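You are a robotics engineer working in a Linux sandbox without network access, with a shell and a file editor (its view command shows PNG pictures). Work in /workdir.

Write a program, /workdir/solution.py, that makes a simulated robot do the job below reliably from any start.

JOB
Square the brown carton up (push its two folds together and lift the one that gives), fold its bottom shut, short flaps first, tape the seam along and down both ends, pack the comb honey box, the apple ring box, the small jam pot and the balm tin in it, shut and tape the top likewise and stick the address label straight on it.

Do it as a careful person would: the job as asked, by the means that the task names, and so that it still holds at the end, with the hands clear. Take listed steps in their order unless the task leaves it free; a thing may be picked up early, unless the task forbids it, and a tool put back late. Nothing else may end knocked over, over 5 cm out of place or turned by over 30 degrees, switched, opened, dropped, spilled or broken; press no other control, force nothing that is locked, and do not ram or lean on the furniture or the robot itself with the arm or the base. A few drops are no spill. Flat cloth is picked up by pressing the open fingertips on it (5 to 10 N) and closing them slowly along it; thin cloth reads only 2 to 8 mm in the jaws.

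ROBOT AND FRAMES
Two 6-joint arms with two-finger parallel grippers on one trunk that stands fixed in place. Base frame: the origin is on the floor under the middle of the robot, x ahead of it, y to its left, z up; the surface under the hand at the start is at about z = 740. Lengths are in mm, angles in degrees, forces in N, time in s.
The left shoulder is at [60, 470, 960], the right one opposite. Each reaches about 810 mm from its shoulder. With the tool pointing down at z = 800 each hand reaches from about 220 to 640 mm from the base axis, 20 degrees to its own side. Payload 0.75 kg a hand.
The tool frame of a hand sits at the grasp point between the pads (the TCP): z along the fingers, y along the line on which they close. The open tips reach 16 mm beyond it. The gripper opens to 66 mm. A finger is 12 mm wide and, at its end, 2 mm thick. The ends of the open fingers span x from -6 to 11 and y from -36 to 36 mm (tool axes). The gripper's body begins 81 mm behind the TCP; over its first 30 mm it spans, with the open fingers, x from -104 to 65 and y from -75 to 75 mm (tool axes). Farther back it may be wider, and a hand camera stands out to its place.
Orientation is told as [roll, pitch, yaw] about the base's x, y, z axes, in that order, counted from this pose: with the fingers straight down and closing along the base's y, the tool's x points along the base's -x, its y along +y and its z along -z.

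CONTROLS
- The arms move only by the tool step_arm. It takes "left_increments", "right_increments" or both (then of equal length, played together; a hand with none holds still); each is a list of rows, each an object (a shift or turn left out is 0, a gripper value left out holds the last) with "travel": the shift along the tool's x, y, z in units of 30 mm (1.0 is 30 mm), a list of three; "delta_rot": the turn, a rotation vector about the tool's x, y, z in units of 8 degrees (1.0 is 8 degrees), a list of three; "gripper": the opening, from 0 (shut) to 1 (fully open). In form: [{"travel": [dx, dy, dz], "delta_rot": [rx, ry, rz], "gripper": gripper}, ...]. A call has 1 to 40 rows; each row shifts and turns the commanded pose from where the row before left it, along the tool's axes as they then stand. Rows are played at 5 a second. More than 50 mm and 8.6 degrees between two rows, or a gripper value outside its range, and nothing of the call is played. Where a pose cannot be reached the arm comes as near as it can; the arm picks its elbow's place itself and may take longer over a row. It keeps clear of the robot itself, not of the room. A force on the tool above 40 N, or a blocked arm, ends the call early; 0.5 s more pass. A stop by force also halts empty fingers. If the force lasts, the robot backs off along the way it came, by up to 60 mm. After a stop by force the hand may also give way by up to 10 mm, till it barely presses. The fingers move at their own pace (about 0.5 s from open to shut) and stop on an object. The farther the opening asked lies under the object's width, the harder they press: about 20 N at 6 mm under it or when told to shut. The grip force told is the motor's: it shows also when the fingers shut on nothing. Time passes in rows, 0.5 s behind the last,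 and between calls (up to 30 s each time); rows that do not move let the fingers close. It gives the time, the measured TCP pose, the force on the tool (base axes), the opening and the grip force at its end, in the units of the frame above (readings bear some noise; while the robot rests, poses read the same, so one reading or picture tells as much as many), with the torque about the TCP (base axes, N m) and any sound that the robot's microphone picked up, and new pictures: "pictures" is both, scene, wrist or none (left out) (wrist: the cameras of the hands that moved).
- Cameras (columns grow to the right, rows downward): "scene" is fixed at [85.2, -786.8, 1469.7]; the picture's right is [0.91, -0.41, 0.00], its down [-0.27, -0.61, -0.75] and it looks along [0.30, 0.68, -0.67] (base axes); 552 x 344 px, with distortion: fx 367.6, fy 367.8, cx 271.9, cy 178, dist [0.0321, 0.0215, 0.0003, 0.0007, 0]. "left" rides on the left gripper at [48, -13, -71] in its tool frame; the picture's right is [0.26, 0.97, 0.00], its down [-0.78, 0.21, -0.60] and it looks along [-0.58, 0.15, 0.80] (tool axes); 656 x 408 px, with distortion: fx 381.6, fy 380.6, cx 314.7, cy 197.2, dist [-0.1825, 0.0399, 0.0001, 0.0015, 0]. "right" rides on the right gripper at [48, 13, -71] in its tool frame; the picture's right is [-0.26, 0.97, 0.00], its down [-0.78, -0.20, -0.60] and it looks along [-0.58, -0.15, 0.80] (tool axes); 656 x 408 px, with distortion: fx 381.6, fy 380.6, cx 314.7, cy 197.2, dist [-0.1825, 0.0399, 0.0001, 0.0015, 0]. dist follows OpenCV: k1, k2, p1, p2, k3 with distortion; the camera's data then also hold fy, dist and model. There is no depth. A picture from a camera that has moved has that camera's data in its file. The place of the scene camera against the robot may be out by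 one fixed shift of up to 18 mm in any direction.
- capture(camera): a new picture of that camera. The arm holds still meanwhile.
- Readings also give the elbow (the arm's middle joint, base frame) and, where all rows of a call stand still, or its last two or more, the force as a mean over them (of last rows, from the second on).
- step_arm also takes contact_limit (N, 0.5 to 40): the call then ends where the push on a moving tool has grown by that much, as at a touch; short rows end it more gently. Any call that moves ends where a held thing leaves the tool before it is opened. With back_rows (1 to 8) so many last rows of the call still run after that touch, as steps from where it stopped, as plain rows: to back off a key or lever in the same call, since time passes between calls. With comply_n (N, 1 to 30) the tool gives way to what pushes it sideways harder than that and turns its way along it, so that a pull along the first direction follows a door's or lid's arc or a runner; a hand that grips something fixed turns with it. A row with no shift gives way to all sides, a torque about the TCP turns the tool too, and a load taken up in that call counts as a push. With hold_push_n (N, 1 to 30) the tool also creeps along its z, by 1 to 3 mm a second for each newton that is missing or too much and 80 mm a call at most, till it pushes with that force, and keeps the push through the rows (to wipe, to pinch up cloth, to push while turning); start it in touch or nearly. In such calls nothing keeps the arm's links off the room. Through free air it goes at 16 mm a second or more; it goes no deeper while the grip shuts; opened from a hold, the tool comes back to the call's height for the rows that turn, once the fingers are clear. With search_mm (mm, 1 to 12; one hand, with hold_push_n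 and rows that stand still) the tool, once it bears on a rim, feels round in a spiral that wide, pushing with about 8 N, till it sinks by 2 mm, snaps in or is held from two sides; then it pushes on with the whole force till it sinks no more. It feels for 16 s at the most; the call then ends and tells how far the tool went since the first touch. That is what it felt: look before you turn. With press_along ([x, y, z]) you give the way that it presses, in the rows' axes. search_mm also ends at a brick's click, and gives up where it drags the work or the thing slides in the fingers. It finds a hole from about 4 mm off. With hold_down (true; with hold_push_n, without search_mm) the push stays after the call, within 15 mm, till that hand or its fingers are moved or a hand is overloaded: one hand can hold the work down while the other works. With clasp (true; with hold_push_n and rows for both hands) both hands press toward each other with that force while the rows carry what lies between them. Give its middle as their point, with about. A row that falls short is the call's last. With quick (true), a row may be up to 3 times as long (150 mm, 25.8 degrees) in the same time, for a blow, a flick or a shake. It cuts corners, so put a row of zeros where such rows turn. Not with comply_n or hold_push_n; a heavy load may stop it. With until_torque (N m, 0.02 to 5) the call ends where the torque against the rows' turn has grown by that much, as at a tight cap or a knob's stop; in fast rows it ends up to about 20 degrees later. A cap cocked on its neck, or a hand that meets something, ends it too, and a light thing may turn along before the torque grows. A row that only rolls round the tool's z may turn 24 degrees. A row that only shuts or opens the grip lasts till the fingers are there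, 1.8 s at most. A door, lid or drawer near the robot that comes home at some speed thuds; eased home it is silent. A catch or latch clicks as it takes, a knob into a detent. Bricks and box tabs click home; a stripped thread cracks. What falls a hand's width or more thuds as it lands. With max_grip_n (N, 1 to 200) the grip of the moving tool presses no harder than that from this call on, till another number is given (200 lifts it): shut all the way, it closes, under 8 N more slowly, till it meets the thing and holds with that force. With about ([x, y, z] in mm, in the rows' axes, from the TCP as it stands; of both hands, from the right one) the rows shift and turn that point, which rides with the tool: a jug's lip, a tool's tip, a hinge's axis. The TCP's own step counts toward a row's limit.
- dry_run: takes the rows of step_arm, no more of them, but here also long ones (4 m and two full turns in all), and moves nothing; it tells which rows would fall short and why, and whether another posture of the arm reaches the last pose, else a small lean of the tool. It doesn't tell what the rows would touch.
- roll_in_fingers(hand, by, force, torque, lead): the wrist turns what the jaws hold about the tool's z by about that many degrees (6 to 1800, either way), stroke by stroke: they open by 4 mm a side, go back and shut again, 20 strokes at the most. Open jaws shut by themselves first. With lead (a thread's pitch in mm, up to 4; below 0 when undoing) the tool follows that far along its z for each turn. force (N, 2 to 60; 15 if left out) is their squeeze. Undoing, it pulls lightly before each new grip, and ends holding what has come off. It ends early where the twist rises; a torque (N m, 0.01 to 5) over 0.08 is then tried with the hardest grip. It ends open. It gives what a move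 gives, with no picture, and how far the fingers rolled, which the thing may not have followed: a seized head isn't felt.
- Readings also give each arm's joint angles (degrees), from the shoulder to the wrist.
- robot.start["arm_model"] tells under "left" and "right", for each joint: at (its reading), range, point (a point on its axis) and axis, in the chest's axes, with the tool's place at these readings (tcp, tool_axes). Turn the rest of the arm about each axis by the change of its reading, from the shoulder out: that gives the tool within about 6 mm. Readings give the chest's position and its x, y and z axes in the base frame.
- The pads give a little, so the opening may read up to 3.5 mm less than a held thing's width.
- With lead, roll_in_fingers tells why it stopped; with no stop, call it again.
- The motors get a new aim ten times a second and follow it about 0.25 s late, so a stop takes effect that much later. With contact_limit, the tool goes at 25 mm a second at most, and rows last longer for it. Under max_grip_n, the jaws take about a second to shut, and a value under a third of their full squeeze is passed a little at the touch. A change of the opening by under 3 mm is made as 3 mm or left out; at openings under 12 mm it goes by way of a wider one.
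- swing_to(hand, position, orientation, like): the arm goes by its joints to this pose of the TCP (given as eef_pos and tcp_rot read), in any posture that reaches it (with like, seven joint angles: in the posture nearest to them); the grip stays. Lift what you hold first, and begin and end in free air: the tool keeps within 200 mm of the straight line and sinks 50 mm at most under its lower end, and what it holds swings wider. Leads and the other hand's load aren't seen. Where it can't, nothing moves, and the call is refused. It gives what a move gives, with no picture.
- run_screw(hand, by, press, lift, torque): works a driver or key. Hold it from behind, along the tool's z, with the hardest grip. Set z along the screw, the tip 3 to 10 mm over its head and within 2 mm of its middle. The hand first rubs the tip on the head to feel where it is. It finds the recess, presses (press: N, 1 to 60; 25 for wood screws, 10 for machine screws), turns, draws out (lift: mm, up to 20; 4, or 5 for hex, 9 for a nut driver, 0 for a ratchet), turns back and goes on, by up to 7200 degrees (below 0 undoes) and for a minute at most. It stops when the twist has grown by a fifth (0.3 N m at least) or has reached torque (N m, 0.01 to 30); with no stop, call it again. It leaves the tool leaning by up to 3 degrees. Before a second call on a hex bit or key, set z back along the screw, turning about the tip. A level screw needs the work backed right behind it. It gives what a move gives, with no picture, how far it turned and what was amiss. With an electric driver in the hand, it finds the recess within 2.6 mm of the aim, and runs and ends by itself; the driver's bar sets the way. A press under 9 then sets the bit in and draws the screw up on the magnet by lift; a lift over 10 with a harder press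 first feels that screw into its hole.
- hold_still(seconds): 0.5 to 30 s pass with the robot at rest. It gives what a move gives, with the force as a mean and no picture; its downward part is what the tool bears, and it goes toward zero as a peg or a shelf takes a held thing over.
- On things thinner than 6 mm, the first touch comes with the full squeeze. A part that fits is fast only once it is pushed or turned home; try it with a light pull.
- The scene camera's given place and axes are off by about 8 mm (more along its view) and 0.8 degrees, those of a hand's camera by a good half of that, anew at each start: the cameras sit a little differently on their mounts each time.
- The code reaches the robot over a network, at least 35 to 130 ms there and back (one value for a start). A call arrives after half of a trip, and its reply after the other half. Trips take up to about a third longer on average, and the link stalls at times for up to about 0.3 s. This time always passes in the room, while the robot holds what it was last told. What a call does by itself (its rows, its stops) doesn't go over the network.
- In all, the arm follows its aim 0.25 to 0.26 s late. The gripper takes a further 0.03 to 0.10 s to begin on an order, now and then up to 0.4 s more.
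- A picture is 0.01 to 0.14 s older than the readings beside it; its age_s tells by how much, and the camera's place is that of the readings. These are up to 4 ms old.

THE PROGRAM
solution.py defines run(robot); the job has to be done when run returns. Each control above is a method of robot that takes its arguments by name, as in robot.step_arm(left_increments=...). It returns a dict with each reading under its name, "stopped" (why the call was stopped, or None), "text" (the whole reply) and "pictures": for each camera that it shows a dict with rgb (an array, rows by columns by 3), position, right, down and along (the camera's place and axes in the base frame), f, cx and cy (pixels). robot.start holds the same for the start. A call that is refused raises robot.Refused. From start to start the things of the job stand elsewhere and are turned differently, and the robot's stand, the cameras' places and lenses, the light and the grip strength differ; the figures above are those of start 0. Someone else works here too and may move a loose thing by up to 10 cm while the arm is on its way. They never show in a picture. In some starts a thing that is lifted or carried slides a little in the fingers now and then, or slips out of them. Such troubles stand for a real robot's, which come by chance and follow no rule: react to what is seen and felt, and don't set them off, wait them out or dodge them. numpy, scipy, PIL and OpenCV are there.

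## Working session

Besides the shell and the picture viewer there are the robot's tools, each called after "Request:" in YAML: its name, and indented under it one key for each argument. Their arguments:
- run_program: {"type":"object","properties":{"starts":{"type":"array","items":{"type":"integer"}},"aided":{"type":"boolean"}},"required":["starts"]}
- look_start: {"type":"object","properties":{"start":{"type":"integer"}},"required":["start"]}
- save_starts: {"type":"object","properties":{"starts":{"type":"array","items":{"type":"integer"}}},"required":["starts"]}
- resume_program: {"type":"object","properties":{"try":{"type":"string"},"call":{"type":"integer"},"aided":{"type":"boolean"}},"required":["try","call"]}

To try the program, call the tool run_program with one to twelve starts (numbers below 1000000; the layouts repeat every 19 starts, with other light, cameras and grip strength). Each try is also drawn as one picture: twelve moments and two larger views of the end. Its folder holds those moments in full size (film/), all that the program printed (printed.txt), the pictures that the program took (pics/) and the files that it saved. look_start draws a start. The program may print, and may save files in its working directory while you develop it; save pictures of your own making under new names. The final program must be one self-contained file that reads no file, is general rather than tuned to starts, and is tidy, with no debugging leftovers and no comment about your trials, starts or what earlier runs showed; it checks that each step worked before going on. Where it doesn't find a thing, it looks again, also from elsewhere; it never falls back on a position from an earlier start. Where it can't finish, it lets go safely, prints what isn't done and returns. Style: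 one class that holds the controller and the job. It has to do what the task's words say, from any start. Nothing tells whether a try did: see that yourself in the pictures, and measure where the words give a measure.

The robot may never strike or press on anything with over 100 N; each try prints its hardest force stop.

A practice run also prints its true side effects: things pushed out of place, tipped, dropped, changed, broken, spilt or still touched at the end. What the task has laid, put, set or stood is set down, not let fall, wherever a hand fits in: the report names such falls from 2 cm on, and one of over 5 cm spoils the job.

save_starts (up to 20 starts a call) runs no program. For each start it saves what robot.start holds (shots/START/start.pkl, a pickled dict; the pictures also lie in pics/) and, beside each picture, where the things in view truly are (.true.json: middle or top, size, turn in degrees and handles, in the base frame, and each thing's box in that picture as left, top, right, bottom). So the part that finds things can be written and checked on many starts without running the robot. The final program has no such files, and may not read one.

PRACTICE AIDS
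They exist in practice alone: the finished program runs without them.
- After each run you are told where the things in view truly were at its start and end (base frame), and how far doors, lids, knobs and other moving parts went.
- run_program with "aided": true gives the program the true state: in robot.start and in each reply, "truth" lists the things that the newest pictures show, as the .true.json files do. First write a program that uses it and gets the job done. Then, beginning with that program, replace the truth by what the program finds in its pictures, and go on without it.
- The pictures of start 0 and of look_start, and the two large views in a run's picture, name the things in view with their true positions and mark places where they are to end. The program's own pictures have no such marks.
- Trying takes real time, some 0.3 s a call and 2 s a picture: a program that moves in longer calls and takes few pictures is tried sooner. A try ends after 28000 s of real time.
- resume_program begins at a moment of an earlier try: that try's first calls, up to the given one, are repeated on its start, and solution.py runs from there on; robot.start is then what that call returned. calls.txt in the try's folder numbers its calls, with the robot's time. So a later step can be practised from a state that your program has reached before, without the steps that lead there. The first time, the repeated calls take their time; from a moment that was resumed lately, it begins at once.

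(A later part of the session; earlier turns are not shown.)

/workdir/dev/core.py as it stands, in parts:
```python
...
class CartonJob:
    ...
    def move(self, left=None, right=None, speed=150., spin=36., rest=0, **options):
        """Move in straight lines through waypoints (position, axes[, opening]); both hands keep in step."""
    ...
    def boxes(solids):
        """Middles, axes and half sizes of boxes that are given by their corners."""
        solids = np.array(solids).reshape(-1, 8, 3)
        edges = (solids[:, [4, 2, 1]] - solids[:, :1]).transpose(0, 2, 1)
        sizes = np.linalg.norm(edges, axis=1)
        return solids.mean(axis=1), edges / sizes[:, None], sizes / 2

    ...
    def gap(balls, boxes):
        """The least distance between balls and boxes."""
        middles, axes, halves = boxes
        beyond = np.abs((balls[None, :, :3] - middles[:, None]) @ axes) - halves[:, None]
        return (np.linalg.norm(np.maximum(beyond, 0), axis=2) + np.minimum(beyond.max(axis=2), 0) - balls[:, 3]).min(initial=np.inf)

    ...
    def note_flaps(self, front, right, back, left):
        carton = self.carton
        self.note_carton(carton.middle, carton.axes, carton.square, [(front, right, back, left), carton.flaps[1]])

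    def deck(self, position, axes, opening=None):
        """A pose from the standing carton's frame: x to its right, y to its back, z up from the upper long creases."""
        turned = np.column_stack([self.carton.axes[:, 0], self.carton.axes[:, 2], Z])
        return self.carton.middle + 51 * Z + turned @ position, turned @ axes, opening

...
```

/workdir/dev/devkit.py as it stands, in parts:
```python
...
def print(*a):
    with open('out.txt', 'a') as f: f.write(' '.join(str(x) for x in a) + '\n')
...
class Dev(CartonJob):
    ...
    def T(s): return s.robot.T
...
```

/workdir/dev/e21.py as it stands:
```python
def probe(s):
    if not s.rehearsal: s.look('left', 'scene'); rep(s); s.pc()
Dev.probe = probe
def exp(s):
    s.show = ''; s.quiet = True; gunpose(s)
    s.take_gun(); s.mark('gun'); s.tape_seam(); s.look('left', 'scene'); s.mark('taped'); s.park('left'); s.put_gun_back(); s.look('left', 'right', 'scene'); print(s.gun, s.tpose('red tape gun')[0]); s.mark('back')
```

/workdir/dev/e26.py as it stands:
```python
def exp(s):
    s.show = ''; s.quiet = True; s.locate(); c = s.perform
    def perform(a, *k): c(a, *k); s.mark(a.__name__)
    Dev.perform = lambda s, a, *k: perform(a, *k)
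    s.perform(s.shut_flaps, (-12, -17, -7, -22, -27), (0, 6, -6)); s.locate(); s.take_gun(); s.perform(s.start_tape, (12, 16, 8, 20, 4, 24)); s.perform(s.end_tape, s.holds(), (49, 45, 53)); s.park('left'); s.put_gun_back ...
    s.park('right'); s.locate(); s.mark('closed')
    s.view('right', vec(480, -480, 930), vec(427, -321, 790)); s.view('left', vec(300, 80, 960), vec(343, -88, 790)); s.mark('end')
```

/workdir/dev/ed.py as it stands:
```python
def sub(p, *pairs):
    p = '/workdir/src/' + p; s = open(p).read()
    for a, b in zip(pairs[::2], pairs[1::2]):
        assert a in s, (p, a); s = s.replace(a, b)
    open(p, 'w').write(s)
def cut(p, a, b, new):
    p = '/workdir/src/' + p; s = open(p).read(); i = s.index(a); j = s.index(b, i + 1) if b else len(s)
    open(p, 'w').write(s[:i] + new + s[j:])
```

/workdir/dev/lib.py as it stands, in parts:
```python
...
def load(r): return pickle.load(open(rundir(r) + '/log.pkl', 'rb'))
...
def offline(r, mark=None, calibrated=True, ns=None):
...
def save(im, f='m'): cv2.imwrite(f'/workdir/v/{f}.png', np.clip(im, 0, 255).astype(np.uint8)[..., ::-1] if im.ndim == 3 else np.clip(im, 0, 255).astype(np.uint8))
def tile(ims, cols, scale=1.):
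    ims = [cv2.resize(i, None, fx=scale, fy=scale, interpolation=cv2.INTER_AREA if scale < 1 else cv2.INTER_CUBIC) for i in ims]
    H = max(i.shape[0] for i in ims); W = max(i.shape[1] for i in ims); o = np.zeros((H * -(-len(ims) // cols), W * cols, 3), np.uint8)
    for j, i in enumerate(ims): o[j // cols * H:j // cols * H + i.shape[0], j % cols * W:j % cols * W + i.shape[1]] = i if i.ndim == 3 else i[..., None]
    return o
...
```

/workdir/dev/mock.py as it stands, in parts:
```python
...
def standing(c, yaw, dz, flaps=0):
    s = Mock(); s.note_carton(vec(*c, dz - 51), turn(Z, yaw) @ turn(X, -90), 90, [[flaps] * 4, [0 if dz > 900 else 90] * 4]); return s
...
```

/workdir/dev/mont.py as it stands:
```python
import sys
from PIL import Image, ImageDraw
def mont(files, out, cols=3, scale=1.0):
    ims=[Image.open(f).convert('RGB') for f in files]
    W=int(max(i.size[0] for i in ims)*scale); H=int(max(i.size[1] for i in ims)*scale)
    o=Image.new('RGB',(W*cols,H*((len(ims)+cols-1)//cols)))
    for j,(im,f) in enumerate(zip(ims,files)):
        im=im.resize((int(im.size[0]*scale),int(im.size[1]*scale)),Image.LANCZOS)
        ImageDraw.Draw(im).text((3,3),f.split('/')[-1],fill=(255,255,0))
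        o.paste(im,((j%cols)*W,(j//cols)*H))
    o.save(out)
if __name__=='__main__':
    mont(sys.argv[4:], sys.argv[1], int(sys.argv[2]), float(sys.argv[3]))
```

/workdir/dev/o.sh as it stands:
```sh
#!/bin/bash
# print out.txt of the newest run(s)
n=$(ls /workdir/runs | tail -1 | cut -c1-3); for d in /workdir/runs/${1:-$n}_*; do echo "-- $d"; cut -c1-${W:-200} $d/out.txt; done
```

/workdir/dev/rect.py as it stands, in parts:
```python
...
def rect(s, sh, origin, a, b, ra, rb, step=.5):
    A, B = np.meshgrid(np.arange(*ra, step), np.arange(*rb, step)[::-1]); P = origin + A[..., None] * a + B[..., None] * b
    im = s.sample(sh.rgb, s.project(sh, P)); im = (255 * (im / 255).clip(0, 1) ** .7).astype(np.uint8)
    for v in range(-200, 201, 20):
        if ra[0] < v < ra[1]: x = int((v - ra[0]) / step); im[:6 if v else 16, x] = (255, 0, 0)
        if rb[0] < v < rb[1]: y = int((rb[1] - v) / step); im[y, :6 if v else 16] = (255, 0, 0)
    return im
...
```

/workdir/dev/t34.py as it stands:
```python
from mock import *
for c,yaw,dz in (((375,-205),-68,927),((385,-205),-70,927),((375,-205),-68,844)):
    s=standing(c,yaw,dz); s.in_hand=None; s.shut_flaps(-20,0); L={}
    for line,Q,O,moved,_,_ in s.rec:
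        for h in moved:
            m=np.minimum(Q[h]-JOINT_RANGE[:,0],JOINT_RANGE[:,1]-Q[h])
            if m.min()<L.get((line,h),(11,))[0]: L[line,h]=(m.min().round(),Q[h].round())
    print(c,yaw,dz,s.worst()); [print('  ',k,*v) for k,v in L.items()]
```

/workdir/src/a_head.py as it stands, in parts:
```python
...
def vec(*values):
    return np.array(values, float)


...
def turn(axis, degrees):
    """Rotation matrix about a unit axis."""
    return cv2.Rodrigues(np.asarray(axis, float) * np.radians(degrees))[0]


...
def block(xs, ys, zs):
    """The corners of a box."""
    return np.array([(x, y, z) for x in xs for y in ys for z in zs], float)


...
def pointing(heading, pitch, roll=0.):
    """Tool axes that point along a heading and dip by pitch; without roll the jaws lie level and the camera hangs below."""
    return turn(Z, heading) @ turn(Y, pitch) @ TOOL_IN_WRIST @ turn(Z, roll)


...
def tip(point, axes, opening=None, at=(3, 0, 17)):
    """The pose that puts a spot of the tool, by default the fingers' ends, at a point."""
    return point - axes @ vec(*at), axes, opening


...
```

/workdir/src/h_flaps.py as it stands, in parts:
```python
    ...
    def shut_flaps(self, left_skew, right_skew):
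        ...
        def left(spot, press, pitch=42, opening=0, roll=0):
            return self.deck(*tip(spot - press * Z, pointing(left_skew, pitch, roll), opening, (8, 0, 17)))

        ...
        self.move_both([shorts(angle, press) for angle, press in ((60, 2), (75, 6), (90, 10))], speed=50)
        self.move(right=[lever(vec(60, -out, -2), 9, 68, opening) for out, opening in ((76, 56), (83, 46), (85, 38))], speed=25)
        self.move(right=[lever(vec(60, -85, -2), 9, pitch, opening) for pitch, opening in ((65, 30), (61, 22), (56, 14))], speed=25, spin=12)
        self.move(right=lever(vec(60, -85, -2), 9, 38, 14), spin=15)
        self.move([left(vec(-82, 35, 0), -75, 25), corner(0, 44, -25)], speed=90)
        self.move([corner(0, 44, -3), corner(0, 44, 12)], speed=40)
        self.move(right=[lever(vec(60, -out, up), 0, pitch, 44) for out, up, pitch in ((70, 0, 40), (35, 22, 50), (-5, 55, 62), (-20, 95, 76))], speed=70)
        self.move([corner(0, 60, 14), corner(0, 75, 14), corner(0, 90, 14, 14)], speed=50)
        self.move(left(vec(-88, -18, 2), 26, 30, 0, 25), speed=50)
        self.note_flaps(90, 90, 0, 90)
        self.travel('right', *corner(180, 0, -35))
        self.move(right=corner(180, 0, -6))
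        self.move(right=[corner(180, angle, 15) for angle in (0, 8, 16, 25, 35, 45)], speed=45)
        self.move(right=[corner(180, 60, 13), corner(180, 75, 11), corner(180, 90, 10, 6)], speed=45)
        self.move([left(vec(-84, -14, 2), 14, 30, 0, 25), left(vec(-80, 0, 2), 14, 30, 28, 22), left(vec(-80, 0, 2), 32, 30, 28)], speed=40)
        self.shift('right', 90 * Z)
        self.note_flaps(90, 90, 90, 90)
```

Request:
resume_program:
  try: "045_start18"
  call: 275
  aided: true

```text
start 18: the program ran to its end; ended at 835 s after 64 calls; force stops 2, the hardest at 42 N; side effects: parcel front top is still touched; picture: runs/047_start18/film.png
truly, at the start (base frame, mm): brown carton middle [358.0, -195.0, 742.0], turned -90.0 degrees; comb honey box middle [299.0, 5.0, 755.0], turned -4.0 degrees; brown carton inside top [313.0, -195.0, 828.0], turned -90.0 degrees; apple ring box middle [407.0, 37.0, 758.0], turned -71.0 degrees; small jam pot middle [415.0, 214.0, 759.0], turned 76.0 degrees; balm tin middle [308.0, 152.0, 753.0], turned 162.0 degrees; address label middle [503.0, 50.0, 815.0], turned -90.0 degrees; label feeder middle [529.0, 50.0, 777.0], turned -90.0 degrees; brown carton left wall middle [358.0, -160.0, 749.0], turned to 2.0 degrees (shut 90.0, open 0.0); brown carton back wall middle [358.0, -365.0, 752.0], turned to 178.0 degrees (shut 90.0, open 0.0); brown carton left bottom flap middle [268.0, -160.0, 749.0], turned to 0.0 degrees (shut 90.0, open 0.0); brown carton front bottom flap middle [264.0, -195.0, 742.0], turned to 0.0 degrees (shut 90.0, open 0.0); brown carton back bottom flap middle [264.0, -365.0, 752.0], turned to 0.0 degrees (shut 90.0, open 0.0); brown carton left top flap middle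 [448.0, -160.0, 749.0], turned to 0.0 degrees (shut 90.0, open 0.0); brown carton front top flap middle [452.0, -195.0, 742.0], turned to 0.0 degrees (shut 90.0, open 0.0); brown carton back top flap middle [452.0, -365.0, 752.0], turned to 0.0 degrees (shut 90.0, open 0.0)
truly, at the end (base frame, mm): brown carton middle [331.0, -37.0, 829.0], turned -180.0 degrees; comb honey box middle [353.0, -7.0, 803.0], turned 0.0 degrees; apple ring box middle [270.0, -9.0, 778.0], turned -180.0 degrees; address label middle [503.0, 50.0, 815.0], turned -90.0 degrees; brown carton front top flap middle [301.0, -17.0, 912.0], turned to 28.2 degrees (shut 90.0, open 0.0); brown carton left top flap middle [390.0, 51.0, 902.0], turned to 88.1 degrees (shut 90.0, open 0.0); brown carton back top flap middle [307.0, 103.0, 903.0], turned to 50.8 degrees (shut 90.0, open 0.0); brown carton right top flap middle [241.0, 49.0, 849.0], turned to 86.6 degrees (shut 90.0, open 0.0); brown carton front bottom flap middle [348.0, 7.0, 781.0], turned to 90.0 degrees (shut 90.0, open 0.0); brown carton left wall middle [447.0, 51.0, 871.0], turned to 90.9 degrees (shut 90.0, open 0.0); brown carton left bottom flap middle [422.0, 51.0, 812.0], turned to 89.7 degrees (shut 90.0, open 0.0); brown carton back wall middle [333.0, 137.0, 830.0], turned to 89.1 degrees (shut 90.0, open 0.0); brown carton right wall middle [217.0, 50.0, 788.0], turned to 90.9 degrees (shut 90.0, open 0.0); red tape gun middle [412.0, -632.0, 769.0], turned 8.0 degrees; label feeder middle [529.0, 50.0, 777.0], turned -90.0 degrees; leaflet middle [737.0, -300.0, 873.0], turned -90.0 degrees
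truly, parts that move: brown carton left wall turns from 90 (shut) to 0 (open) degrees: 2 at the start, 2 to 91.1 on the way, 90.9 at the end; brown carton back wall turns from 90 (shut) to 0 (open) degrees: 178 at the start, 88.9 to 178 on the way, 89.1 at the end; brown carton left bottom flap turns from 90 (shut) to 0 (open) degrees: 0 at the start, 0 to 89.7 on the way, 89.7 at the end; brown carton front bottom flap turns from 90 (shut) to 0 (open) degrees: 0 at the start, 0 to 90 on the way, 90 at the end; brown carton back bottom flap turns from 90 (shut) to 0 (open) degrees: 0 at the start, 0 to 0 on the way, 0 at the end; brown carton left top flap turns from 90 (shut) to 0 (open) degrees: 0 at the start, 0 to 100.1 on the way, 88.1 at the end; brown carton front top flap turns from 90 (shut) to 0 (open) degrees: 0 at the start, 0 to 68 on the way, 28.2 at the end; brown carton back top flap turns from 90 (shut) to 0 (open) degrees: 0 at the start, 0 to 90.3 on the way, 50.8 at the end
```

```bash
cd /workdir; dev/o.sh | grep -v '^#.*L\[3[0-9][0-9] [^-]' | cut -c1-150; cat dev/rect.py
```

```text
-- /workdir/runs/047_start18
#276 684s L[359 -168 974] e[3 0 -2] F[0 -2 -5] g40 R[408 -255 973] e[0 -3 -3] F[0 1 -6] g40
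   carton [ 385. -209.  793.] yaw -69.6 sq 89.1 flaps(f r b l) [[1, 49, 0, 45], [90, 90, 90, 90]]
  shut_flaps room 2 [-22, 0] 0.4s
#285 700s R[327 -292 855] e[-1 -1 4] F[-13 -8 11] g12 STOP in row 6 (right hand): the held thing left the tool;
#297 728s R[425 -276 891] e[0 0 0] F[-8 0 5] g0 STOP stopped in row 9 (right hand): the force on the tool passed its limit at 42 N (the readings are f
== mark shut_flaps at call 299
#300 733s L[351 -137 859] e[-7 -13 30] F[-10 6 17] g27 R[426 -277 983] e[2 -1 2] F[7 1 -4] g0
   carton [ 402. -217.  792.] yaw -74.3 sq 88.9 flaps(f r b l) [[90, 90, 66, 90], [90, 90, 90, 90]]
  start_tape room 16 [20] 0.1s
#309 756s L[351 -137 859] e[-7 -14 30] F[-7 3 16] g27
    roller [153.   3. -44.] tcp in gun [-53. -19.  -6.] turn [ 0. -1.  0.] F [ 7.  5. -6.] M [0.06, -0.02, -0.11] e [-0.  0. -1.] n 309 
   carton [ 402. -217.  792.] yaw -74.3 v [0.0, 0.0, 1.0] sq 91.1 flaps(f r b l) [[90, 90, 90, 90], [66, 90, 90, 90]]
#311 761s L[351 -137 859] e[-7 -14 30] F[-6 2 16] g27
    roller [137.   8. -13.] tcp in gun [-54. -19.  -6.] turn [-1. -3. -2.] F [  2.  -3. -10.] M [-0.39, -0.13, 0.12] e [ 1. -5. -2.] n 311 
   carton [ 402. -217.  792.] yaw -74.3 v [0.0, 0.0, 1.0] sq 91.1 flaps(f r b l) [[90, 90, 90, 90], [66, 90, 90, 90]]
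#313 768s L[355 -135 859] e[-2 -12 30] F[-6 5 18] g27
    roller [133.  -1.  28.] tcp in gun [-58. -20.  -8.] turn [ 11.   3. -17.] F [  4. -23.  -7.] M [-2.1, -1.12, 0.47] e [ 15. -23.   1.] n 313 
   carton [ 398. -200.  792.] yaw -76.8 v [0.0, 0.0, 1.0] sq 91.0 flaps(f r b l) [[90, 90, 90, 90], [66, 90, 90, 90]]
== mark start_tape at call 314
  end_tape room -6 [49] 0.2s
#318 778s L[475 -117 916] e[1 0 3] F[-10 11 -1] g0 STOP stopped in row 7 (left hand): the force on the tool passed its limit at 40 N (the readings are
#319 779s L[475 -117 916] e[1 0 3] F[-10 10 -1] g0
    roller [158.  59. -32.] tcp in gun [-58. -19.  -8.] turn [ 5.  4. -8.] F [-2. -6. -7.] M [0.02, 0.04, 0.17] e [ 0. -1.  0.] n 319 
   carton [ 365. -105.  828.] yaw -101.1 v [-0.07, -0.32, 0.94] sq 91.0 flaps(f r b l) [[90, 90, 90, 90], [32, 87, 52, 88]]
#323 793s L[476 -113 908] e[3 4 -5] F[0 3 -1] g0
    roller [ -40. -153.  -25.] tcp in gun [-61. -19. -12.] turn [  7.  25. -13.] F [ 0. -1. 13.] M [-0.78, -0.03, -0.05] e [ 7. -0. 26.] n 323 
   carton [343.   6. 833.] yaw 176.4 v [-0.36, 0.0, 0.93] sq 90.9 flaps(f r b l) [[90, 90, 90, 90], [64, 89, 55, 88]]
== mark end_tape at call 325
   carton [329.  48. 830.] yaw -0.1 sq 89.1 flaps(f r b l) [[37, 88, 52, 87], [90, 90, 90, 90]]
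== mark closed at call 335
#337 831s R[460 -409 883] e[1 1 -2] F[-3 1 2] g66
== mark end at call 339
from lib import *
def rect(s, sh, origin, a, b, ra, rb, step=.5):
    A, B = np.meshgrid(np.arange(*ra, step), np.arange(*rb, step)[::-1]); P = origin + A[..., None] * a + B[..., None] * b
    im = s.sample(sh.rgb, s.project(sh, P)); im = (255 * (im / 255).clip(0, 1) ** .7).astype(np.uint8)
    for v in range(-200, 201, 20):
        if ra[0] < v < ra[1]: x = int((v - ra[0]) / step); im[:6 if v else 16, x] = (255, 0, 0)
        if rb[0] < v < rb[1]: y = int((rb[1] - v) / step); im[y, :6 if v else 16] = (255, 0, 0)
    return im
def faces(s, shots, c):
    u, w = c.axes[:, 0], c.axes[:, 2]; o = c.middle + 53 * Z; ims = []
    for sh in shots:
        if sh.eye[2] > o[2] + 30: ims.append(rect(s, sh, o, u, w, (-140, 140), (-100, 100), .7))
        for sg in (-1, 1):
            if sg * (sh.eye - o) @ u > 150: ims.append(rect(s, sh, o + sg * 124 * u, w * sg, Z, (-140, 140), (-130, 20), .7))
    return ims
if __name__ == '__main__':
    s, shots, D = offline(sys.argv[1], sys.argv[2], ns=[int(x) for x in sys.argv[3:]])
    s.carton.middle = s.carton.middle + vec(-5, -2, 0)
    save(tile(faces(s, shots, s.carton), 3))
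```

```bash
cd /workdir/dev; cat >> mock.py <<'E'
def handpts(pose, n=9):
    """surface samples of the true finger shape and the body"""
    p, R, o = pose; P = []
    for z in np.linspace(17, -66, 28):
        t = min(17 - z, 62); x0, x1 = -2 - .356 * t, 8 + .204 * t; y0, y1 = .095 * t, 1.8 + .425 * t
        P += [(x, sd * (o / 2 + y), z) for x in np.linspace(x0, x1, 4) for y in (y0, y1) for sd in (-1, 1)]
    for b in (((-27, 27), (-76, 76), (-66, -100)), ((-104, 65), (-32, 32), (-70, -140))): P += list(block(*[np.linspace(*r, n) for r in b]))
    return np.c_[p + np.array(P) @ R.T, np.zeros(len(P))]
E
cat > t35.py <<'E'
from mock import *
s=standing((375,-203),-68,844)
def flap(a):
    s.note_flaps(90,90,a,90); return s.boxes([s.things['carton'][7]])
print(flap(0)[0], s.deck(vec(0,87,42),np.eye(3))[0])
for u,w,roll in ((-62,-18,0),(-88,-18,25),(-92,-38,25),(-92,-38,0),(-85,-45,25)):
    print((u,w,roll),[min((round(s.gap(handpts(s.deck(*tip(vec(u,w,2),pointing(k,30,roll),0,(8,0,17)))),flap(a))),a) for a in range(0,91,5)) for k in (-7,-12,-17,-22,-27,12,22)])
E
python3 t35.py
```

```text
[[ 455.7 -170.4  886.5]] [ 455.7 -170.4  886. ]
(-62, -18, 0) [(-2, 20), (-2, 15), (-2, 10), (-2, 5), (-2, 0), (9, 75), (17, 75)]
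(-88, -18, 25) [(0, 75), (-2, 75), (-2, 75), (-2, 65), (-2, 5), (11, 80), (17, 75)]
(-92, -38, 25) [(19, 75), (14, 35), (8, 30), (1, 30), (-1, 25), (31, 80), (36, 80)]
(-92, -38, 0) [(20, 30), (12, 30), (5, 25), (-2, 25), (-1, 20), (32, 80), (37, 75)]
(-85, -45, 25) [(16, 40), (9, 35), (3, 35), (0, 30), (-2, 30), (37, 75), (43, 80)]
```

```bash
cd /workdir/dev; sed -i 's/for u,w,roll in .*/for u,w,roll,pi in ((-100,-45,25,30),(-100,-50,40,30),(-98,-50,25,22),(-98,-50,0,22),(-100,-55,25,26)):/; s/pointing(k,30,roll)/pointing(k,pi,roll)/; s/print((u,w,roll)/print((u,w,roll,pi)/' t35.py; python3 t35.py | tail -5
```

```text
(-100, -45, 25, 30) [(29, 75), (23, 35), (16, 35), (9, 30), (2, 30), (40, 80), (44, 80)]
(-100, -50, 40, 30) [(30, 40), (23, 35), (16, 35), (9, 35), (3, 35), (45, 75), (49, 80)]
(-98, -50, 25, 22) [(32, 80), (28, 80), (22, 35), (14, 35), (7, 35), (44, 85), (49, 85)]
(-98, -50, 0, 22) [(34, 75), (28, 35), (20, 30), (12, 30), (3, 30), (45, 80), (49, 80)]
(-100, -55, 25, 26) [(36, 40), (29, 40), (21, 40), (13, 40), (6, 35), (50, 80), (54, 80)]
```

```bash
cd /workdir/dev; python3 - <<'E'
from ed import *
sub('h_flaps.py',"self.move(left(vec(-88, -18, 2), 26, 30, 0, 25), speed=50)","self.move(left(vec(-100, -50, 2), 22, 26, 0, 15), speed=50)",
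"[left(vec(-84, -14, 2), 14, 30, 0, 25), left","[left(vec(-90, -14, 2), 12, 30, 0, 22), left")
E
python3 mk.py; python3 t34.py | grep apart; sed -i "s/s.locate(); s.take_gun();/s.locate(); assert fake() or s.carton.flaps[0].min() > 80; s.take_gun();/" e26.py;  ./try.sh e19.py,e21.py,e26.py 045_start18 crease_short_flaps | grep -v roller | tail
```

```text
(375, -205) -68 927 apart=0@910 rlim=5@912 lq5=14@920
(385, -205) -70 927 apart=0@910 rlim=4@912
(375, -205) -68 844 apart=0@910 llim=13@913
/workdir/runs/045_start18 call 275
  shut_flaps room 2 [-22, 0] 0.4s
  start_tape room 12 [20] 0.1s
  end_tape room 5 [49] 0.5s
```

Request:
resume_program:
  try: "045_start18"
  call: 275
  aided: true

```text
start 18: the program ran to its end; ended at 833 s after 64 calls; force stops 1, the hardest at 40 N; side effects: none; picture: runs/048_start18/film.png
truly, at the start (base frame, mm): brown carton middle [358.0, -195.0, 742.0], turned -90.0 degrees; comb honey box middle [299.0, 5.0, 755.0], turned -4.0 degrees; brown carton inside top [313.0, -195.0, 828.0], turned -90.0 degrees; apple ring box middle [407.0, 37.0, 758.0], turned -71.0 degrees; small jam pot middle [415.0, 214.0, 759.0], turned 76.0 degrees; balm tin middle [308.0, 152.0, 753.0], turned 162.0 degrees; address label middle [503.0, 50.0, 815.0], turned -90.0 degrees; label feeder middle [529.0, 50.0, 777.0], turned -90.0 degrees; brown carton left wall middle [358.0, -160.0, 749.0], turned to 2.0 degrees (shut 90.0, open 0.0); brown carton back wall middle [358.0, -365.0, 752.0], turned to 178.0 degrees (shut 90.0, open 0.0); brown carton left bottom flap middle [268.0, -160.0, 749.0], turned to 0.0 degrees (shut 90.0, open 0.0); brown carton front bottom flap middle [264.0, -195.0, 742.0],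 turned to 0.0 degrees (shut 90.0, open 0.0); brown carton back bottom flap middle [264.0, -365.0, 752.0], turned to 0.0 degrees (shut 90.0, open 0.0); brown carton left top flap middle [448.0, -160.0, 749.0], turned to 0.0 degrees (shut 90.0, open 0.0); brown carton front top flap middle [452.0, -195.0, 742.0], turned to 0.0 degrees (shut 90.0, open 0.0); brown carton back top flap middle [452.0, -365.0, 752.0], turned to 0.0 degrees (shut 90.0, open 0.0)
truly, at the end (base frame, mm): brown carton middle [448.0, -130.0, 792.0], turned -62.0 degrees; address label middle [503.0, 50.0, 815.0], turned -90.0 degrees; brown carton left top flap middle [333.0, -100.0, 839.0], turned to 90.0 degrees (shut 90.0, open 0.0); brown carton left wall middle [314.0, -61.0, 792.0], turned to 91.0 degrees (shut 90.0, open 0.0); brown carton right wall middle [428.0, -277.0, 792.0], turned to 91.0 degrees (shut 90.0, open 0.0); brown carton right top flap middle [408.0, -238.0, 839.0], turned to 90.0 degrees (shut 90.0, open 0.0); brown carton front top flap middle [410.0, -150.0, 843.0], turned to 90.2 degrees (shut 90.0, open 0.0); brown carton back top flap middle [331.0, -188.0, 843.0], turned to 90.2 degrees (shut 90.0, open 0.0); brown carton right bottom flap middle [408.0, -238.0, 745.0], turned to 89.7 degrees (shut 90.0, open 0.0); red tape gun middle [404.0, -634.0, 769.0], turned 7.0 degrees; label feeder middle [529.0, 50.0, 777.0], turned -90.0 degrees; brown carton back wall middle [293.0, -208.0, 792.0], turned to 89.0 degrees (shut 90.0, open 0.0); leaflet middle [737.0, -300.0, 873.0], turned -90.0 degrees
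truly, parts that move: brown carton left wall turns from 90 (shut) to 0 (open) degrees: 2 at the start, 2 to 91 on the way, 91 at the end; brown carton back wall turns from 90 (shut) to 0 (open) degrees: 178 at the start, 89 to 178 on the way, 89 at the end; brown carton left bottom flap turns from 90 (shut) to 0 (open) degrees: 0 at the start, 0 to 0 on the way, 0 at the end; brown carton front bottom flap turns from 90 (shut) to 0 (open) degrees: 0 at the start, 0 to 90 on the way, 90 at the end; brown carton back bottom flap turns from 90 (shut) to 0 (open) degrees: 0 at the start, 0 to 0 on the way, 0 at the end; brown carton left top flap turns from 90 (shut) to 0 (open) degrees: 0 at the start, 0 to 98.8 on the way, 90 at the end; brown carton front top flap turns from 90 (shut) to 0 (open) degrees: 0 at the start, 0 to 90.3 on the way, 90.2 at the end; brown carton back top flap turns from 90 (shut) to 0 (open) degrees: 0 at the start, 0 to 90.3 on the way, 90.2 at the end
```

```bash
cd /workdir; dev/o.sh | grep -v '^#[^S]*$' | cut -c1-150
```

```text
-- /workdir/runs/048_start18
   carton [ 385. -209.  793.] yaw -69.6 sq 89.1 flaps(f r b l) [[1, 49, 0, 45], [90, 90, 90, 90]]
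  shut_flaps room 2 [-22, 0] 0.4s
#285 700s R[327 -292 855] e[-1 -1 4] F[-13 -8 11] g12 STOP in row 7 (right hand): the held thing left the tool;
== mark shut_flaps at call 297
   carton [ 376. -202.  792.] yaw -68.3 sq 89.0 flaps(f r b l) [[90, 90, 90, 90], [90, 90, 90, 90]]
  start_tape room 13 [20] 0.1s
    roller [156.   2. -43.] tcp in gun [-53. -18.  -8.] turn [ 0. -1. -1.] F [ 6.  6. -4.] M [0.08, 0.01, -0.25] e [ 1. -0. -1.] n 309 
   carton [ 376. -202.  792.] yaw -68.3 v [-0.0, 0.0, 1.0] sq 91.0 flaps(f r b l) [[90, 90, 90, 90], [90, 90, 90, 90]]
    roller [137.   1. -10.] tcp in gun [-53. -18.  -8.] turn [-1. -1. -2.] F [  2.  -2. -10.] M [-0.19, -0.1, 0.23] e [ 2. -5.  0.] n 311 
   carton [ 376. -202.  792.] yaw -68.3 v [-0.0, 0.0, 1.0] sq 91.0 flaps(f r b l) [[90, 90, 90, 90], [90, 90, 90, 90]]
    roller [ 8. -0. 13.] tcp in gun [-52. -19.  -8.] turn [-0.  2. -1.] F [-2. -6.  1.] M [-0.11, -0.22, 0.28] e [ 3.  0. 11.] n 313 
   carton [ 376. -203.  792.] yaw -68.4 v [-0.0, 0.0, 1.0] sq 91.0 flaps(f r b l) [[90, 90, 90, 90], [90, 90, 90, 90]]
== mark start_tape at call 314
  end_tape room 6 [49] 0.3s
    roller [ 7. -0. 13.] tcp in gun [-52. -19.  -8.] turn [-0.  1. -1.] F [ 1. -4.  2.] M [-0.02, -0.17, 0.22] e [ 2.  1. 11.] n 317 
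   carton [ 376. -203.  792.] yaw -68.4 v [-0.0, 0.0, 1.0] sq 91.0 flaps(f r b l) [[90, 90, 90, 90], [90, 90, 90, 90]]
    roller [-136.   -8.  -70.] tcp in gun [-53. -19.  -9.] turn [0. 1. 4.] F [-2.  4.  0.] M [0.69, 0.29, -0.32] e [-4.  5.  0.] n 321 
   carton [ 376. -203.  792.] yaw -68.3 v [0.0, -0.0, 1.0] sq 91.0 flaps(f r b l) [[90, 90, 90, 90], [90, 90, 90, 90]]
== mark end_tape at call 323
#326 802s L[408 -79 871] e[0 -1 2] F[-5 5 0] g0 STOP stopped in row 3 (left hand): the force on the tool passed its limit at 40 N (the readings are fr
   carton [ 366. -172.  792.] yaw -62.9 sq 89.0 flaps(f r b l) [[90, 90, 90, 90], [90, 90, 90, 90]]
== mark closed at call 335
== mark end at call 339
```

```bash
cd /workdir; python3 - <<'E'
import pickle,numpy as np
np.set_printoptions(precision=0,suppress=True,linewidth=200)
d=pickle.load(open(f'/workdir/runs/048_start18/log.pkl','rb'))
for e in d['log']:
    r=e['rep']
    if 316<=e['n']<=329: print(e['n'],e['call'][:5],r['clock'],'L',np.array(r['left_eef_pos']),np.array(r['left_ft_force']),np.array(r['left_joint angles'])[[0,1,3,4,5,6]],'R',np.array(r['right_eef_pos']),np.array(r['right_ft_force']),(r['stopped'] or '')[:30])
    if e['n']==326: print(e['tracks']['left'][:8])
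E
ls runs/048_start18/film; cd runs/048_start18; python3 ../../dev/mont.py /tmp/m.png 3 .8 c317_scene.jpg c321_scene.jpg c321_left.jpg c335_scene.jpg c337_right.jpg c339_left.jpg
```

```text
316 step_ 777.1 L [ 415. -104.  850.] [-1.  3. 14.] [ 47.  56.  56.  62.  46. -30.] R [ 374. -173. 1054.] [-1. -4.  2.] 
317 step_ 777.9 L [ 415. -104.  850.] [-0.  4. 16.] [ 47.  56.  56.  62.  46. -30.] R [ 374. -173. 1054.] [ 1. -4.  2.] 
318 step_ 786.6 L [ 415. -104.  849.] [-1.  5. 16.] [ 47.  56.  56.  62.  46. -30.] R [274.  63. 977.] [ -0. -18.  -4.] 
319 step_ 787.3 L [ 415. -104.  849.] [-2.  5. 16.] [ 47.  56.  56.  62.  46. -30.] R [274.  63. 977.] [ -1. -16.  -4.] 
320 step_ 790.9 L [ 415. -104.  849.] [-2.  3. 15.] [ 47.  56.  56.  62.  46. -30.] R [283.  37. 939.] [-2.  5. -0.] 
321 step_ 791.8 L [ 415. -104.  849.] [-2.  4. 15.] [ 47.  56.  56.  62.  46. -30.] R [283.  37. 938.] [-2.  4.  0.] 
322 step_ 798.0 L [ 415. -104.  849.] [-3.  4. 16.] [ 47.  56.  56.  62.  46. -30.] R [ 330.  -72. 1152.] [ 3. 12. -0.] 
323 step_ 799.8 L [412. -99. 884.] [  2.  -5. -10.] [ 48.  53.  54.  54.  50. -21.] R [ 330.  -72. 1152.] [ 2. 10. -1.] 
324 step_ 800.9 L [404. -78. 863.] [-4.  5.  1.] [ 47.  51.  58.  49.  52. -18.] R [ 330.  -72. 1151.] [-1. -5. -6.] stopped in row 3 (left hand): 
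325 swing 801.7 L [404. -78. 865.] [-3.  2. -0.] [ 47.  51.  58.  49.  52. -18.] R [ 330.  -72. 1151.] [-0. -4. -4.] 
326 swing 802.5 L [404. -78. 865.] [-5.  5. -0.] [ 47.  51.  58.  49.  53. -18.] R [ 330.  -72. 1151.] [-2. -3. -7.] 
[[ 47.  46.  58.  49.  53. -19.]
 [ 47.  40.  62.  43.  56. -17.]
 [ 47.  35.  65.  37.  59. -15.]
 [ 47.  29.  69.  32.  62. -12.]
 [ 47.  23.  72.  26.  65. -10.]
 [ 46.  18.  76.  20.  68.  -8.]
 [ 46.  12.  79.  14.  71.  -6.]
 [ 46.   7.  82.   9.  74.  -4.]]
327 step_ 809.6 L [404. -78. 866.] [-3.  2. -1.] [ 47.  51.  57.  49.  53. -18.] R [ 344. -660.  854.] [ 1. -2.  1.] 
328 step_ 811.4 L [404. -78. 866.] [-2.  2.  0.] [ 47.  51.  57.  49.  53. -18.] R [ 343. -660.  786.] [ 0. -1. -0.] 
329 step_ 812.6 L [404. -78. 866.] [-1.  2. -0.] [ 47.  51.  57.  49.  53. -18.] R [ 342. -656.  785.] [ 4. -7. -8.] 
00_680s.png
01_684s.png
02_720s.png
03_732s.png
04_757s.png
05_762s.png
06_762s.png
07_769s.png
08_778s.png
09_792s.png
10_825s.png
11_833s.png
```

View /tmp/m.png

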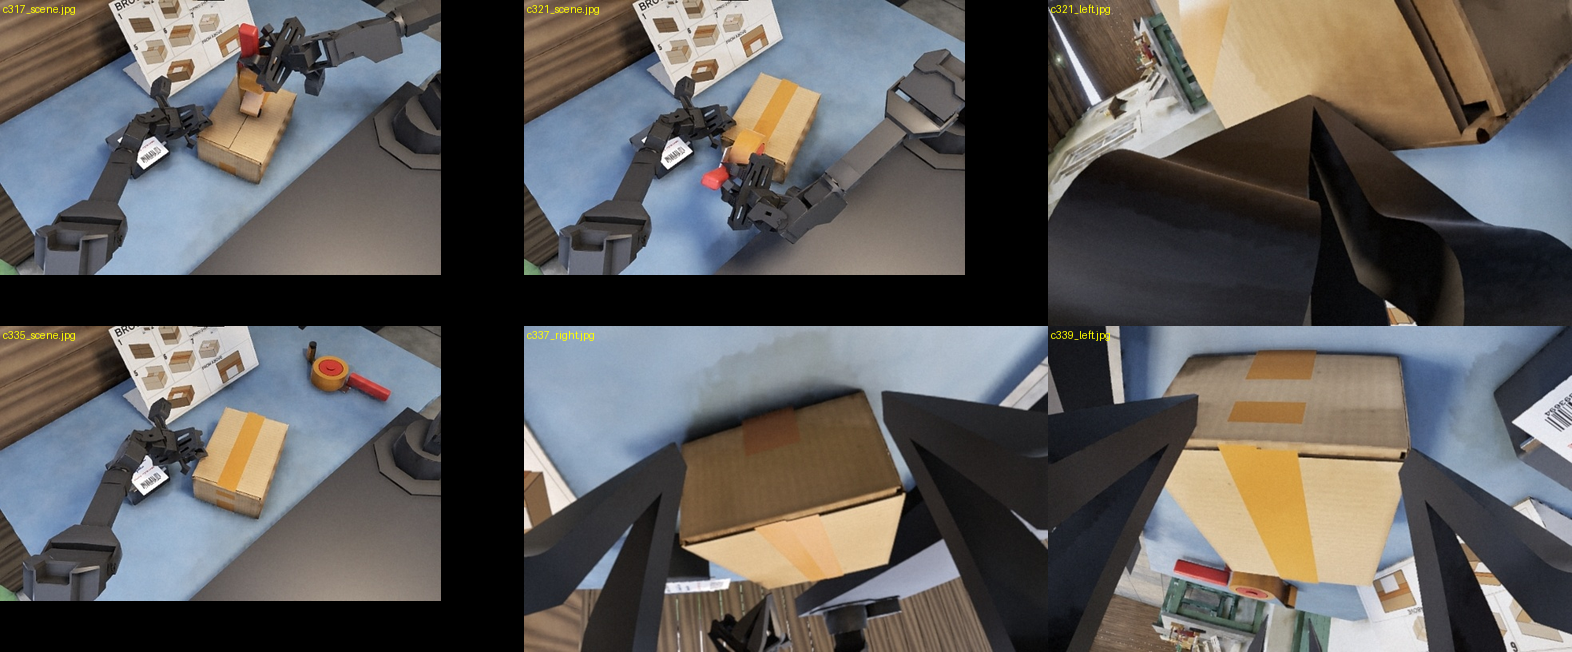

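```bash
cd /workdir; grep roller runs/038_start18/out.txt | cut -c1-140; cd runs/048_start18; python3 - <<'E'
import cv2,numpy as np
a=cv2.imread('c337_right.jpg')[60:300,180:500]; b=cv2.imread('c339_left.jpg')[0:240,160:480]; c=cv2.imread('c309_scene.jpg')[0:180,230:470]; d=cv2.imread('c311_scene.jpg')[0:180,230:470]
f=lambda i:cv2.resize((255*(i/255.)**.7).astype(np.uint8),(640,480),interpolation=cv2.INTER_CUBIC)
cv2.imwrite('/tmp/m.png',np.vstack([np.hstack([f(a),f(b)]),np.hstack([f(cv2.imread('c311_left.jpg')[:,60:600]),f(d)])]))
E
```

```text
    roller [155.   2. -36.] tcp in gun [-52. -19.  -7.] turn [-1. -1. -0.] F [-6. -4. -7.] M [0.27, -0.07, 0.1] e [ 1. -0. -0.] n 77 
    roller [136.  -0. -14.] tcp in gun [-54. -19.  -7.] turn [ 1. -1. -1.] F [  3.  -4. -11.] M [-0.22, -0.33, 0.27] e [ 2. -6. -0.] n 79 
    roller [12.  9. 14.] tcp in gun [-53. -19.  -7.] turn [ 0. -0. -1.] F [-2. -7.  0.] M [-0.07, 0.03, 0.22] e [ 1. -4. 12.] n 81 
    roller [ 9. 11. 14.] tcp in gun [-52. -19.  -8.] turn [-0. -0. -1.] F [-2. -4.  1.] M [-0.05, -0.08, 0.14] e [ 1. -3. 12.] n 85 
    roller [-149.    2.  -21.] tcp in gun [-54. -18.  -8.] turn [ 1. -1. -0.] F [-1. -6. -2.] M [0.27, 0.19, 0.08] e [-3. -3.  2.] n 87 
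    roller [-135.    0.  -31.] tcp in gun [-55. -19.  -8.] turn [ 0. -1.  3.] F [ 0. 24. -0.] M [0.72, 0.2, -0.13] e [-9.  5.  0.] n 89 
    roller [-135.    2.  -62.] tcp in gun [-54. -18.  -8.] turn [ 0. -1.  3.] F [-4.  0. -0.] M [0.76, 0.3, -0.02] e [-7.  4.  1.] n 91 
```

View /tmp/m.png

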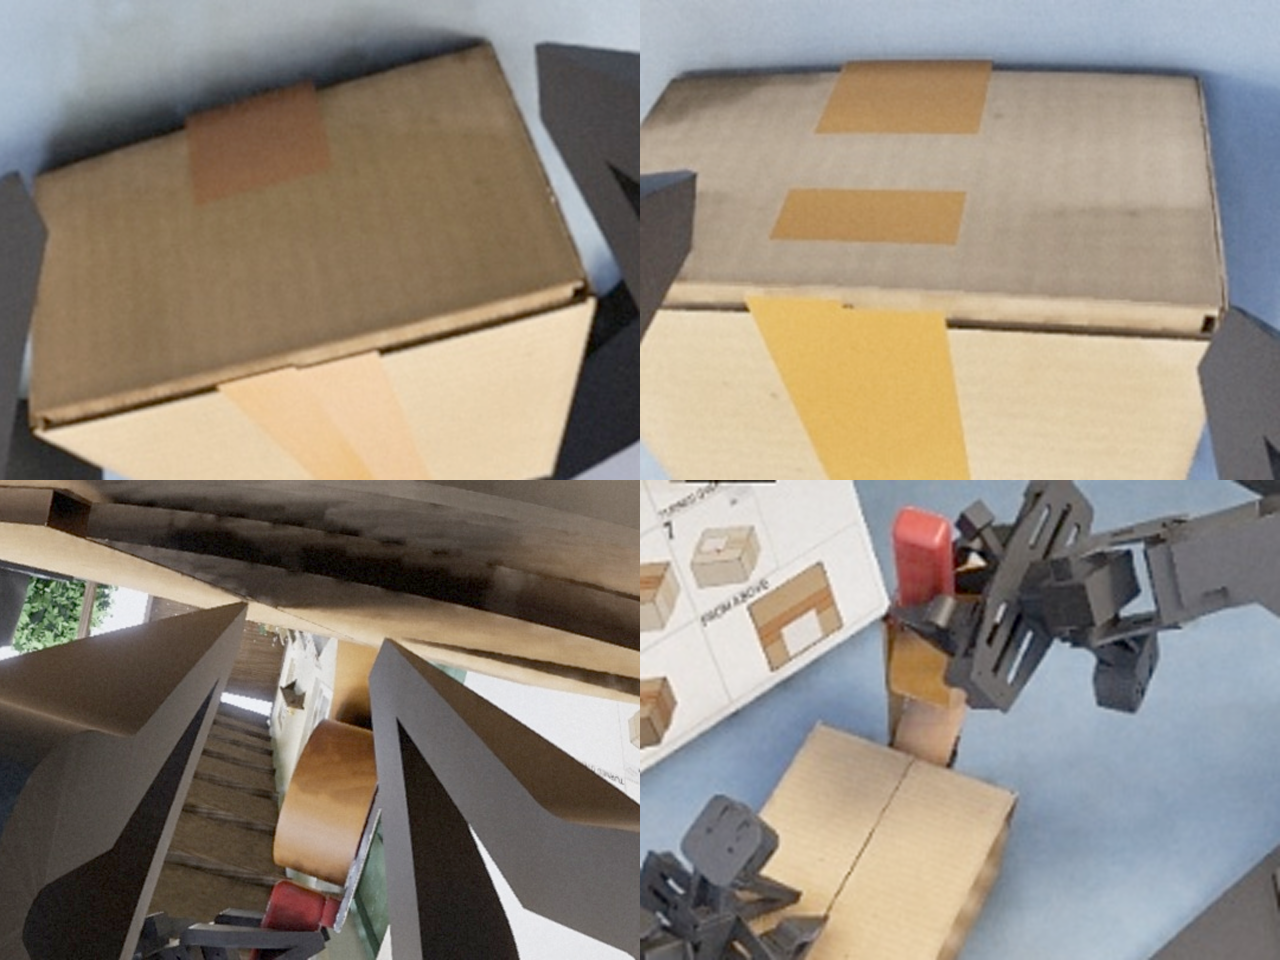

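```bash
cd /workdir/dev; cat > t36.py <<'E'
from rect import *
import glob
best=[]
for d in sorted(glob.glob('/workdir/runs/0*_start*/log.pkl')):
    r=d.split('/')[-2]
    if int(r[:3])<11: continue
    try: D=load(r)
    except Exception: continue
    for x in D['shots']:
        g=x['T'].get('red tape gun')
        if 'args' in x and x['args'][0]=='right' and g and g['_n']==x['n'] and g['tilt']<3 and g['centre'][2]<775:
            p=x['args'][1]; nose=vec(*g['centre'])+turn(Z,g['yaw'])@vec(120,-35,0); v=nose-p['position']; c=v@p['along']/np.linalg.norm(v)
            if c>.75: best.append((np.linalg.norm(v),r,x['n'],round(np.degrees(np.arcsin(-v[2]/np.linalg.norm(v))))))
best.sort(); print(best[:14])
ims=[]
for _,r,n,el in [b for b in best if b[3]>50][:2]+[b for b in best if b[3]<50][:2]:
    s,shots,D=offline(r,ns=[n]); sh=[x for x in shots if x.name=='right'][0]; g=sh.T['red tape gun']; G=turn(Z,g['yaw'])
    ims+=[cv2.resize(rect(s,sh,vec(*g['centre'])+(29 if el>50 else 0)*Z,G[:,0],G[:,1],(-30,190),(-100,80),.35),(560,458))]
save(tile(ims,2))
E
python3 t36.py
```

```text
Traceback (most recent call last):
  File "/workdir/dev/t36.py", line 11, in <module>
    if 'args' in x and x['args'][0]=='right' and g and g['_n']==x['n'] and g['tilt']<3 and g['centre'][2]<775:
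                                                       ~^^^^^^
KeyError: '_n'
```

View /workdir/v/m.png

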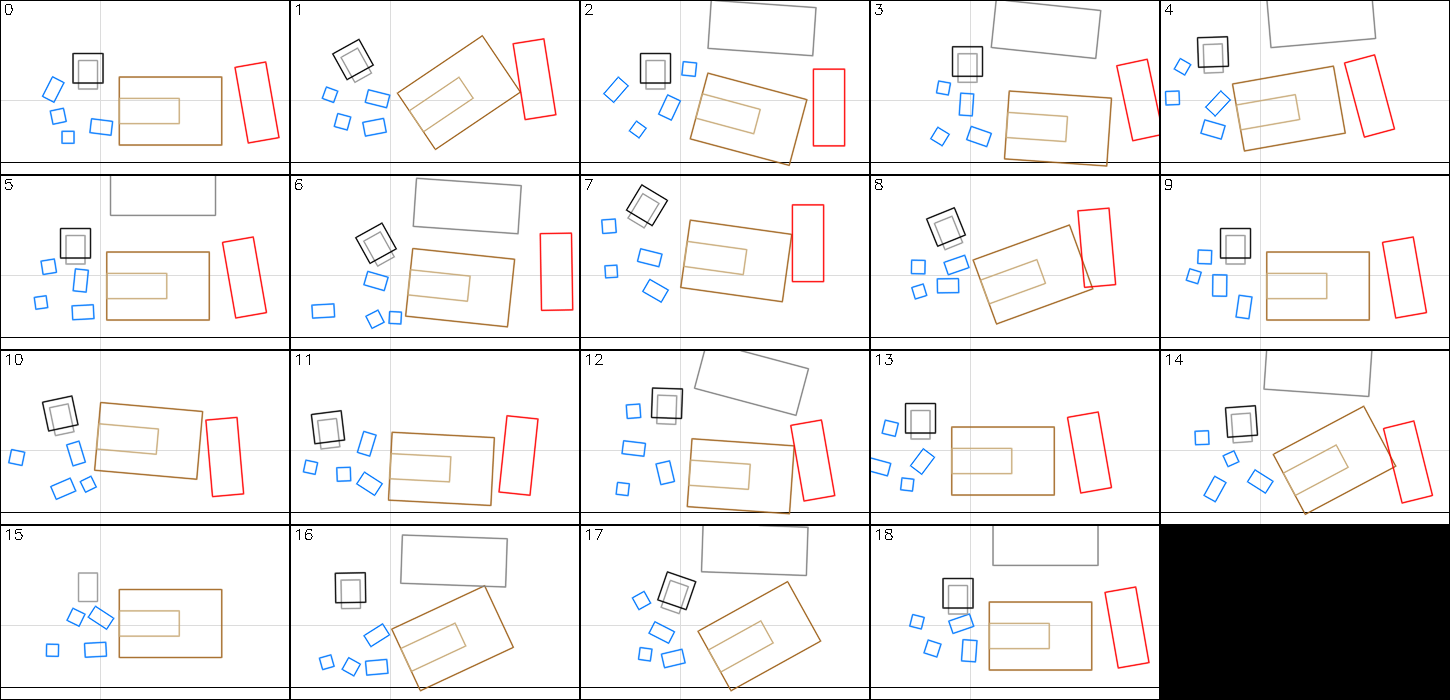

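```bash
cd /workdir/dev; sed -i "s/g\['_n'\]==x\['n'\]/g.get('_n',x['n'])==x['n']/" t36.py; python3 t36.py && cp ../v/m.png /tmp/m.png
```

```text
[(np.float64(210.44252782098764), '037_start14', 33, 66), (np.float64(288.98967883541394), '040_start18', 106, 23), (np.float64(288.98967883541394), '041_start18', 106, 23), (np.float64(288.98967883541394), '042_start18', 106, 23), (np.float64(289.173708341984), '039_start18', 106, 23), (np.float64(289.32134462257204), '038_start18', 105, 23), (np.float64(361.64852122686654), '011_start5', 32, 46), (np.float64(363.27720533013604), '011_start62', 34, 46), (np.float64(392.19701913115495), '037_start14', 4, 66), (np.float64(405.3708194654223), '011_start62', 4, 62), (np.float64(405.54880078450583), '011_start24', 4, 62), (np.float64(405.9331606924911), '011_start43', 4, 62), (np.float64(406.2656975318591), '011_start81', 4, 62), (np.float64(406.43314849302914), '011_start100', 4, 62)]
```

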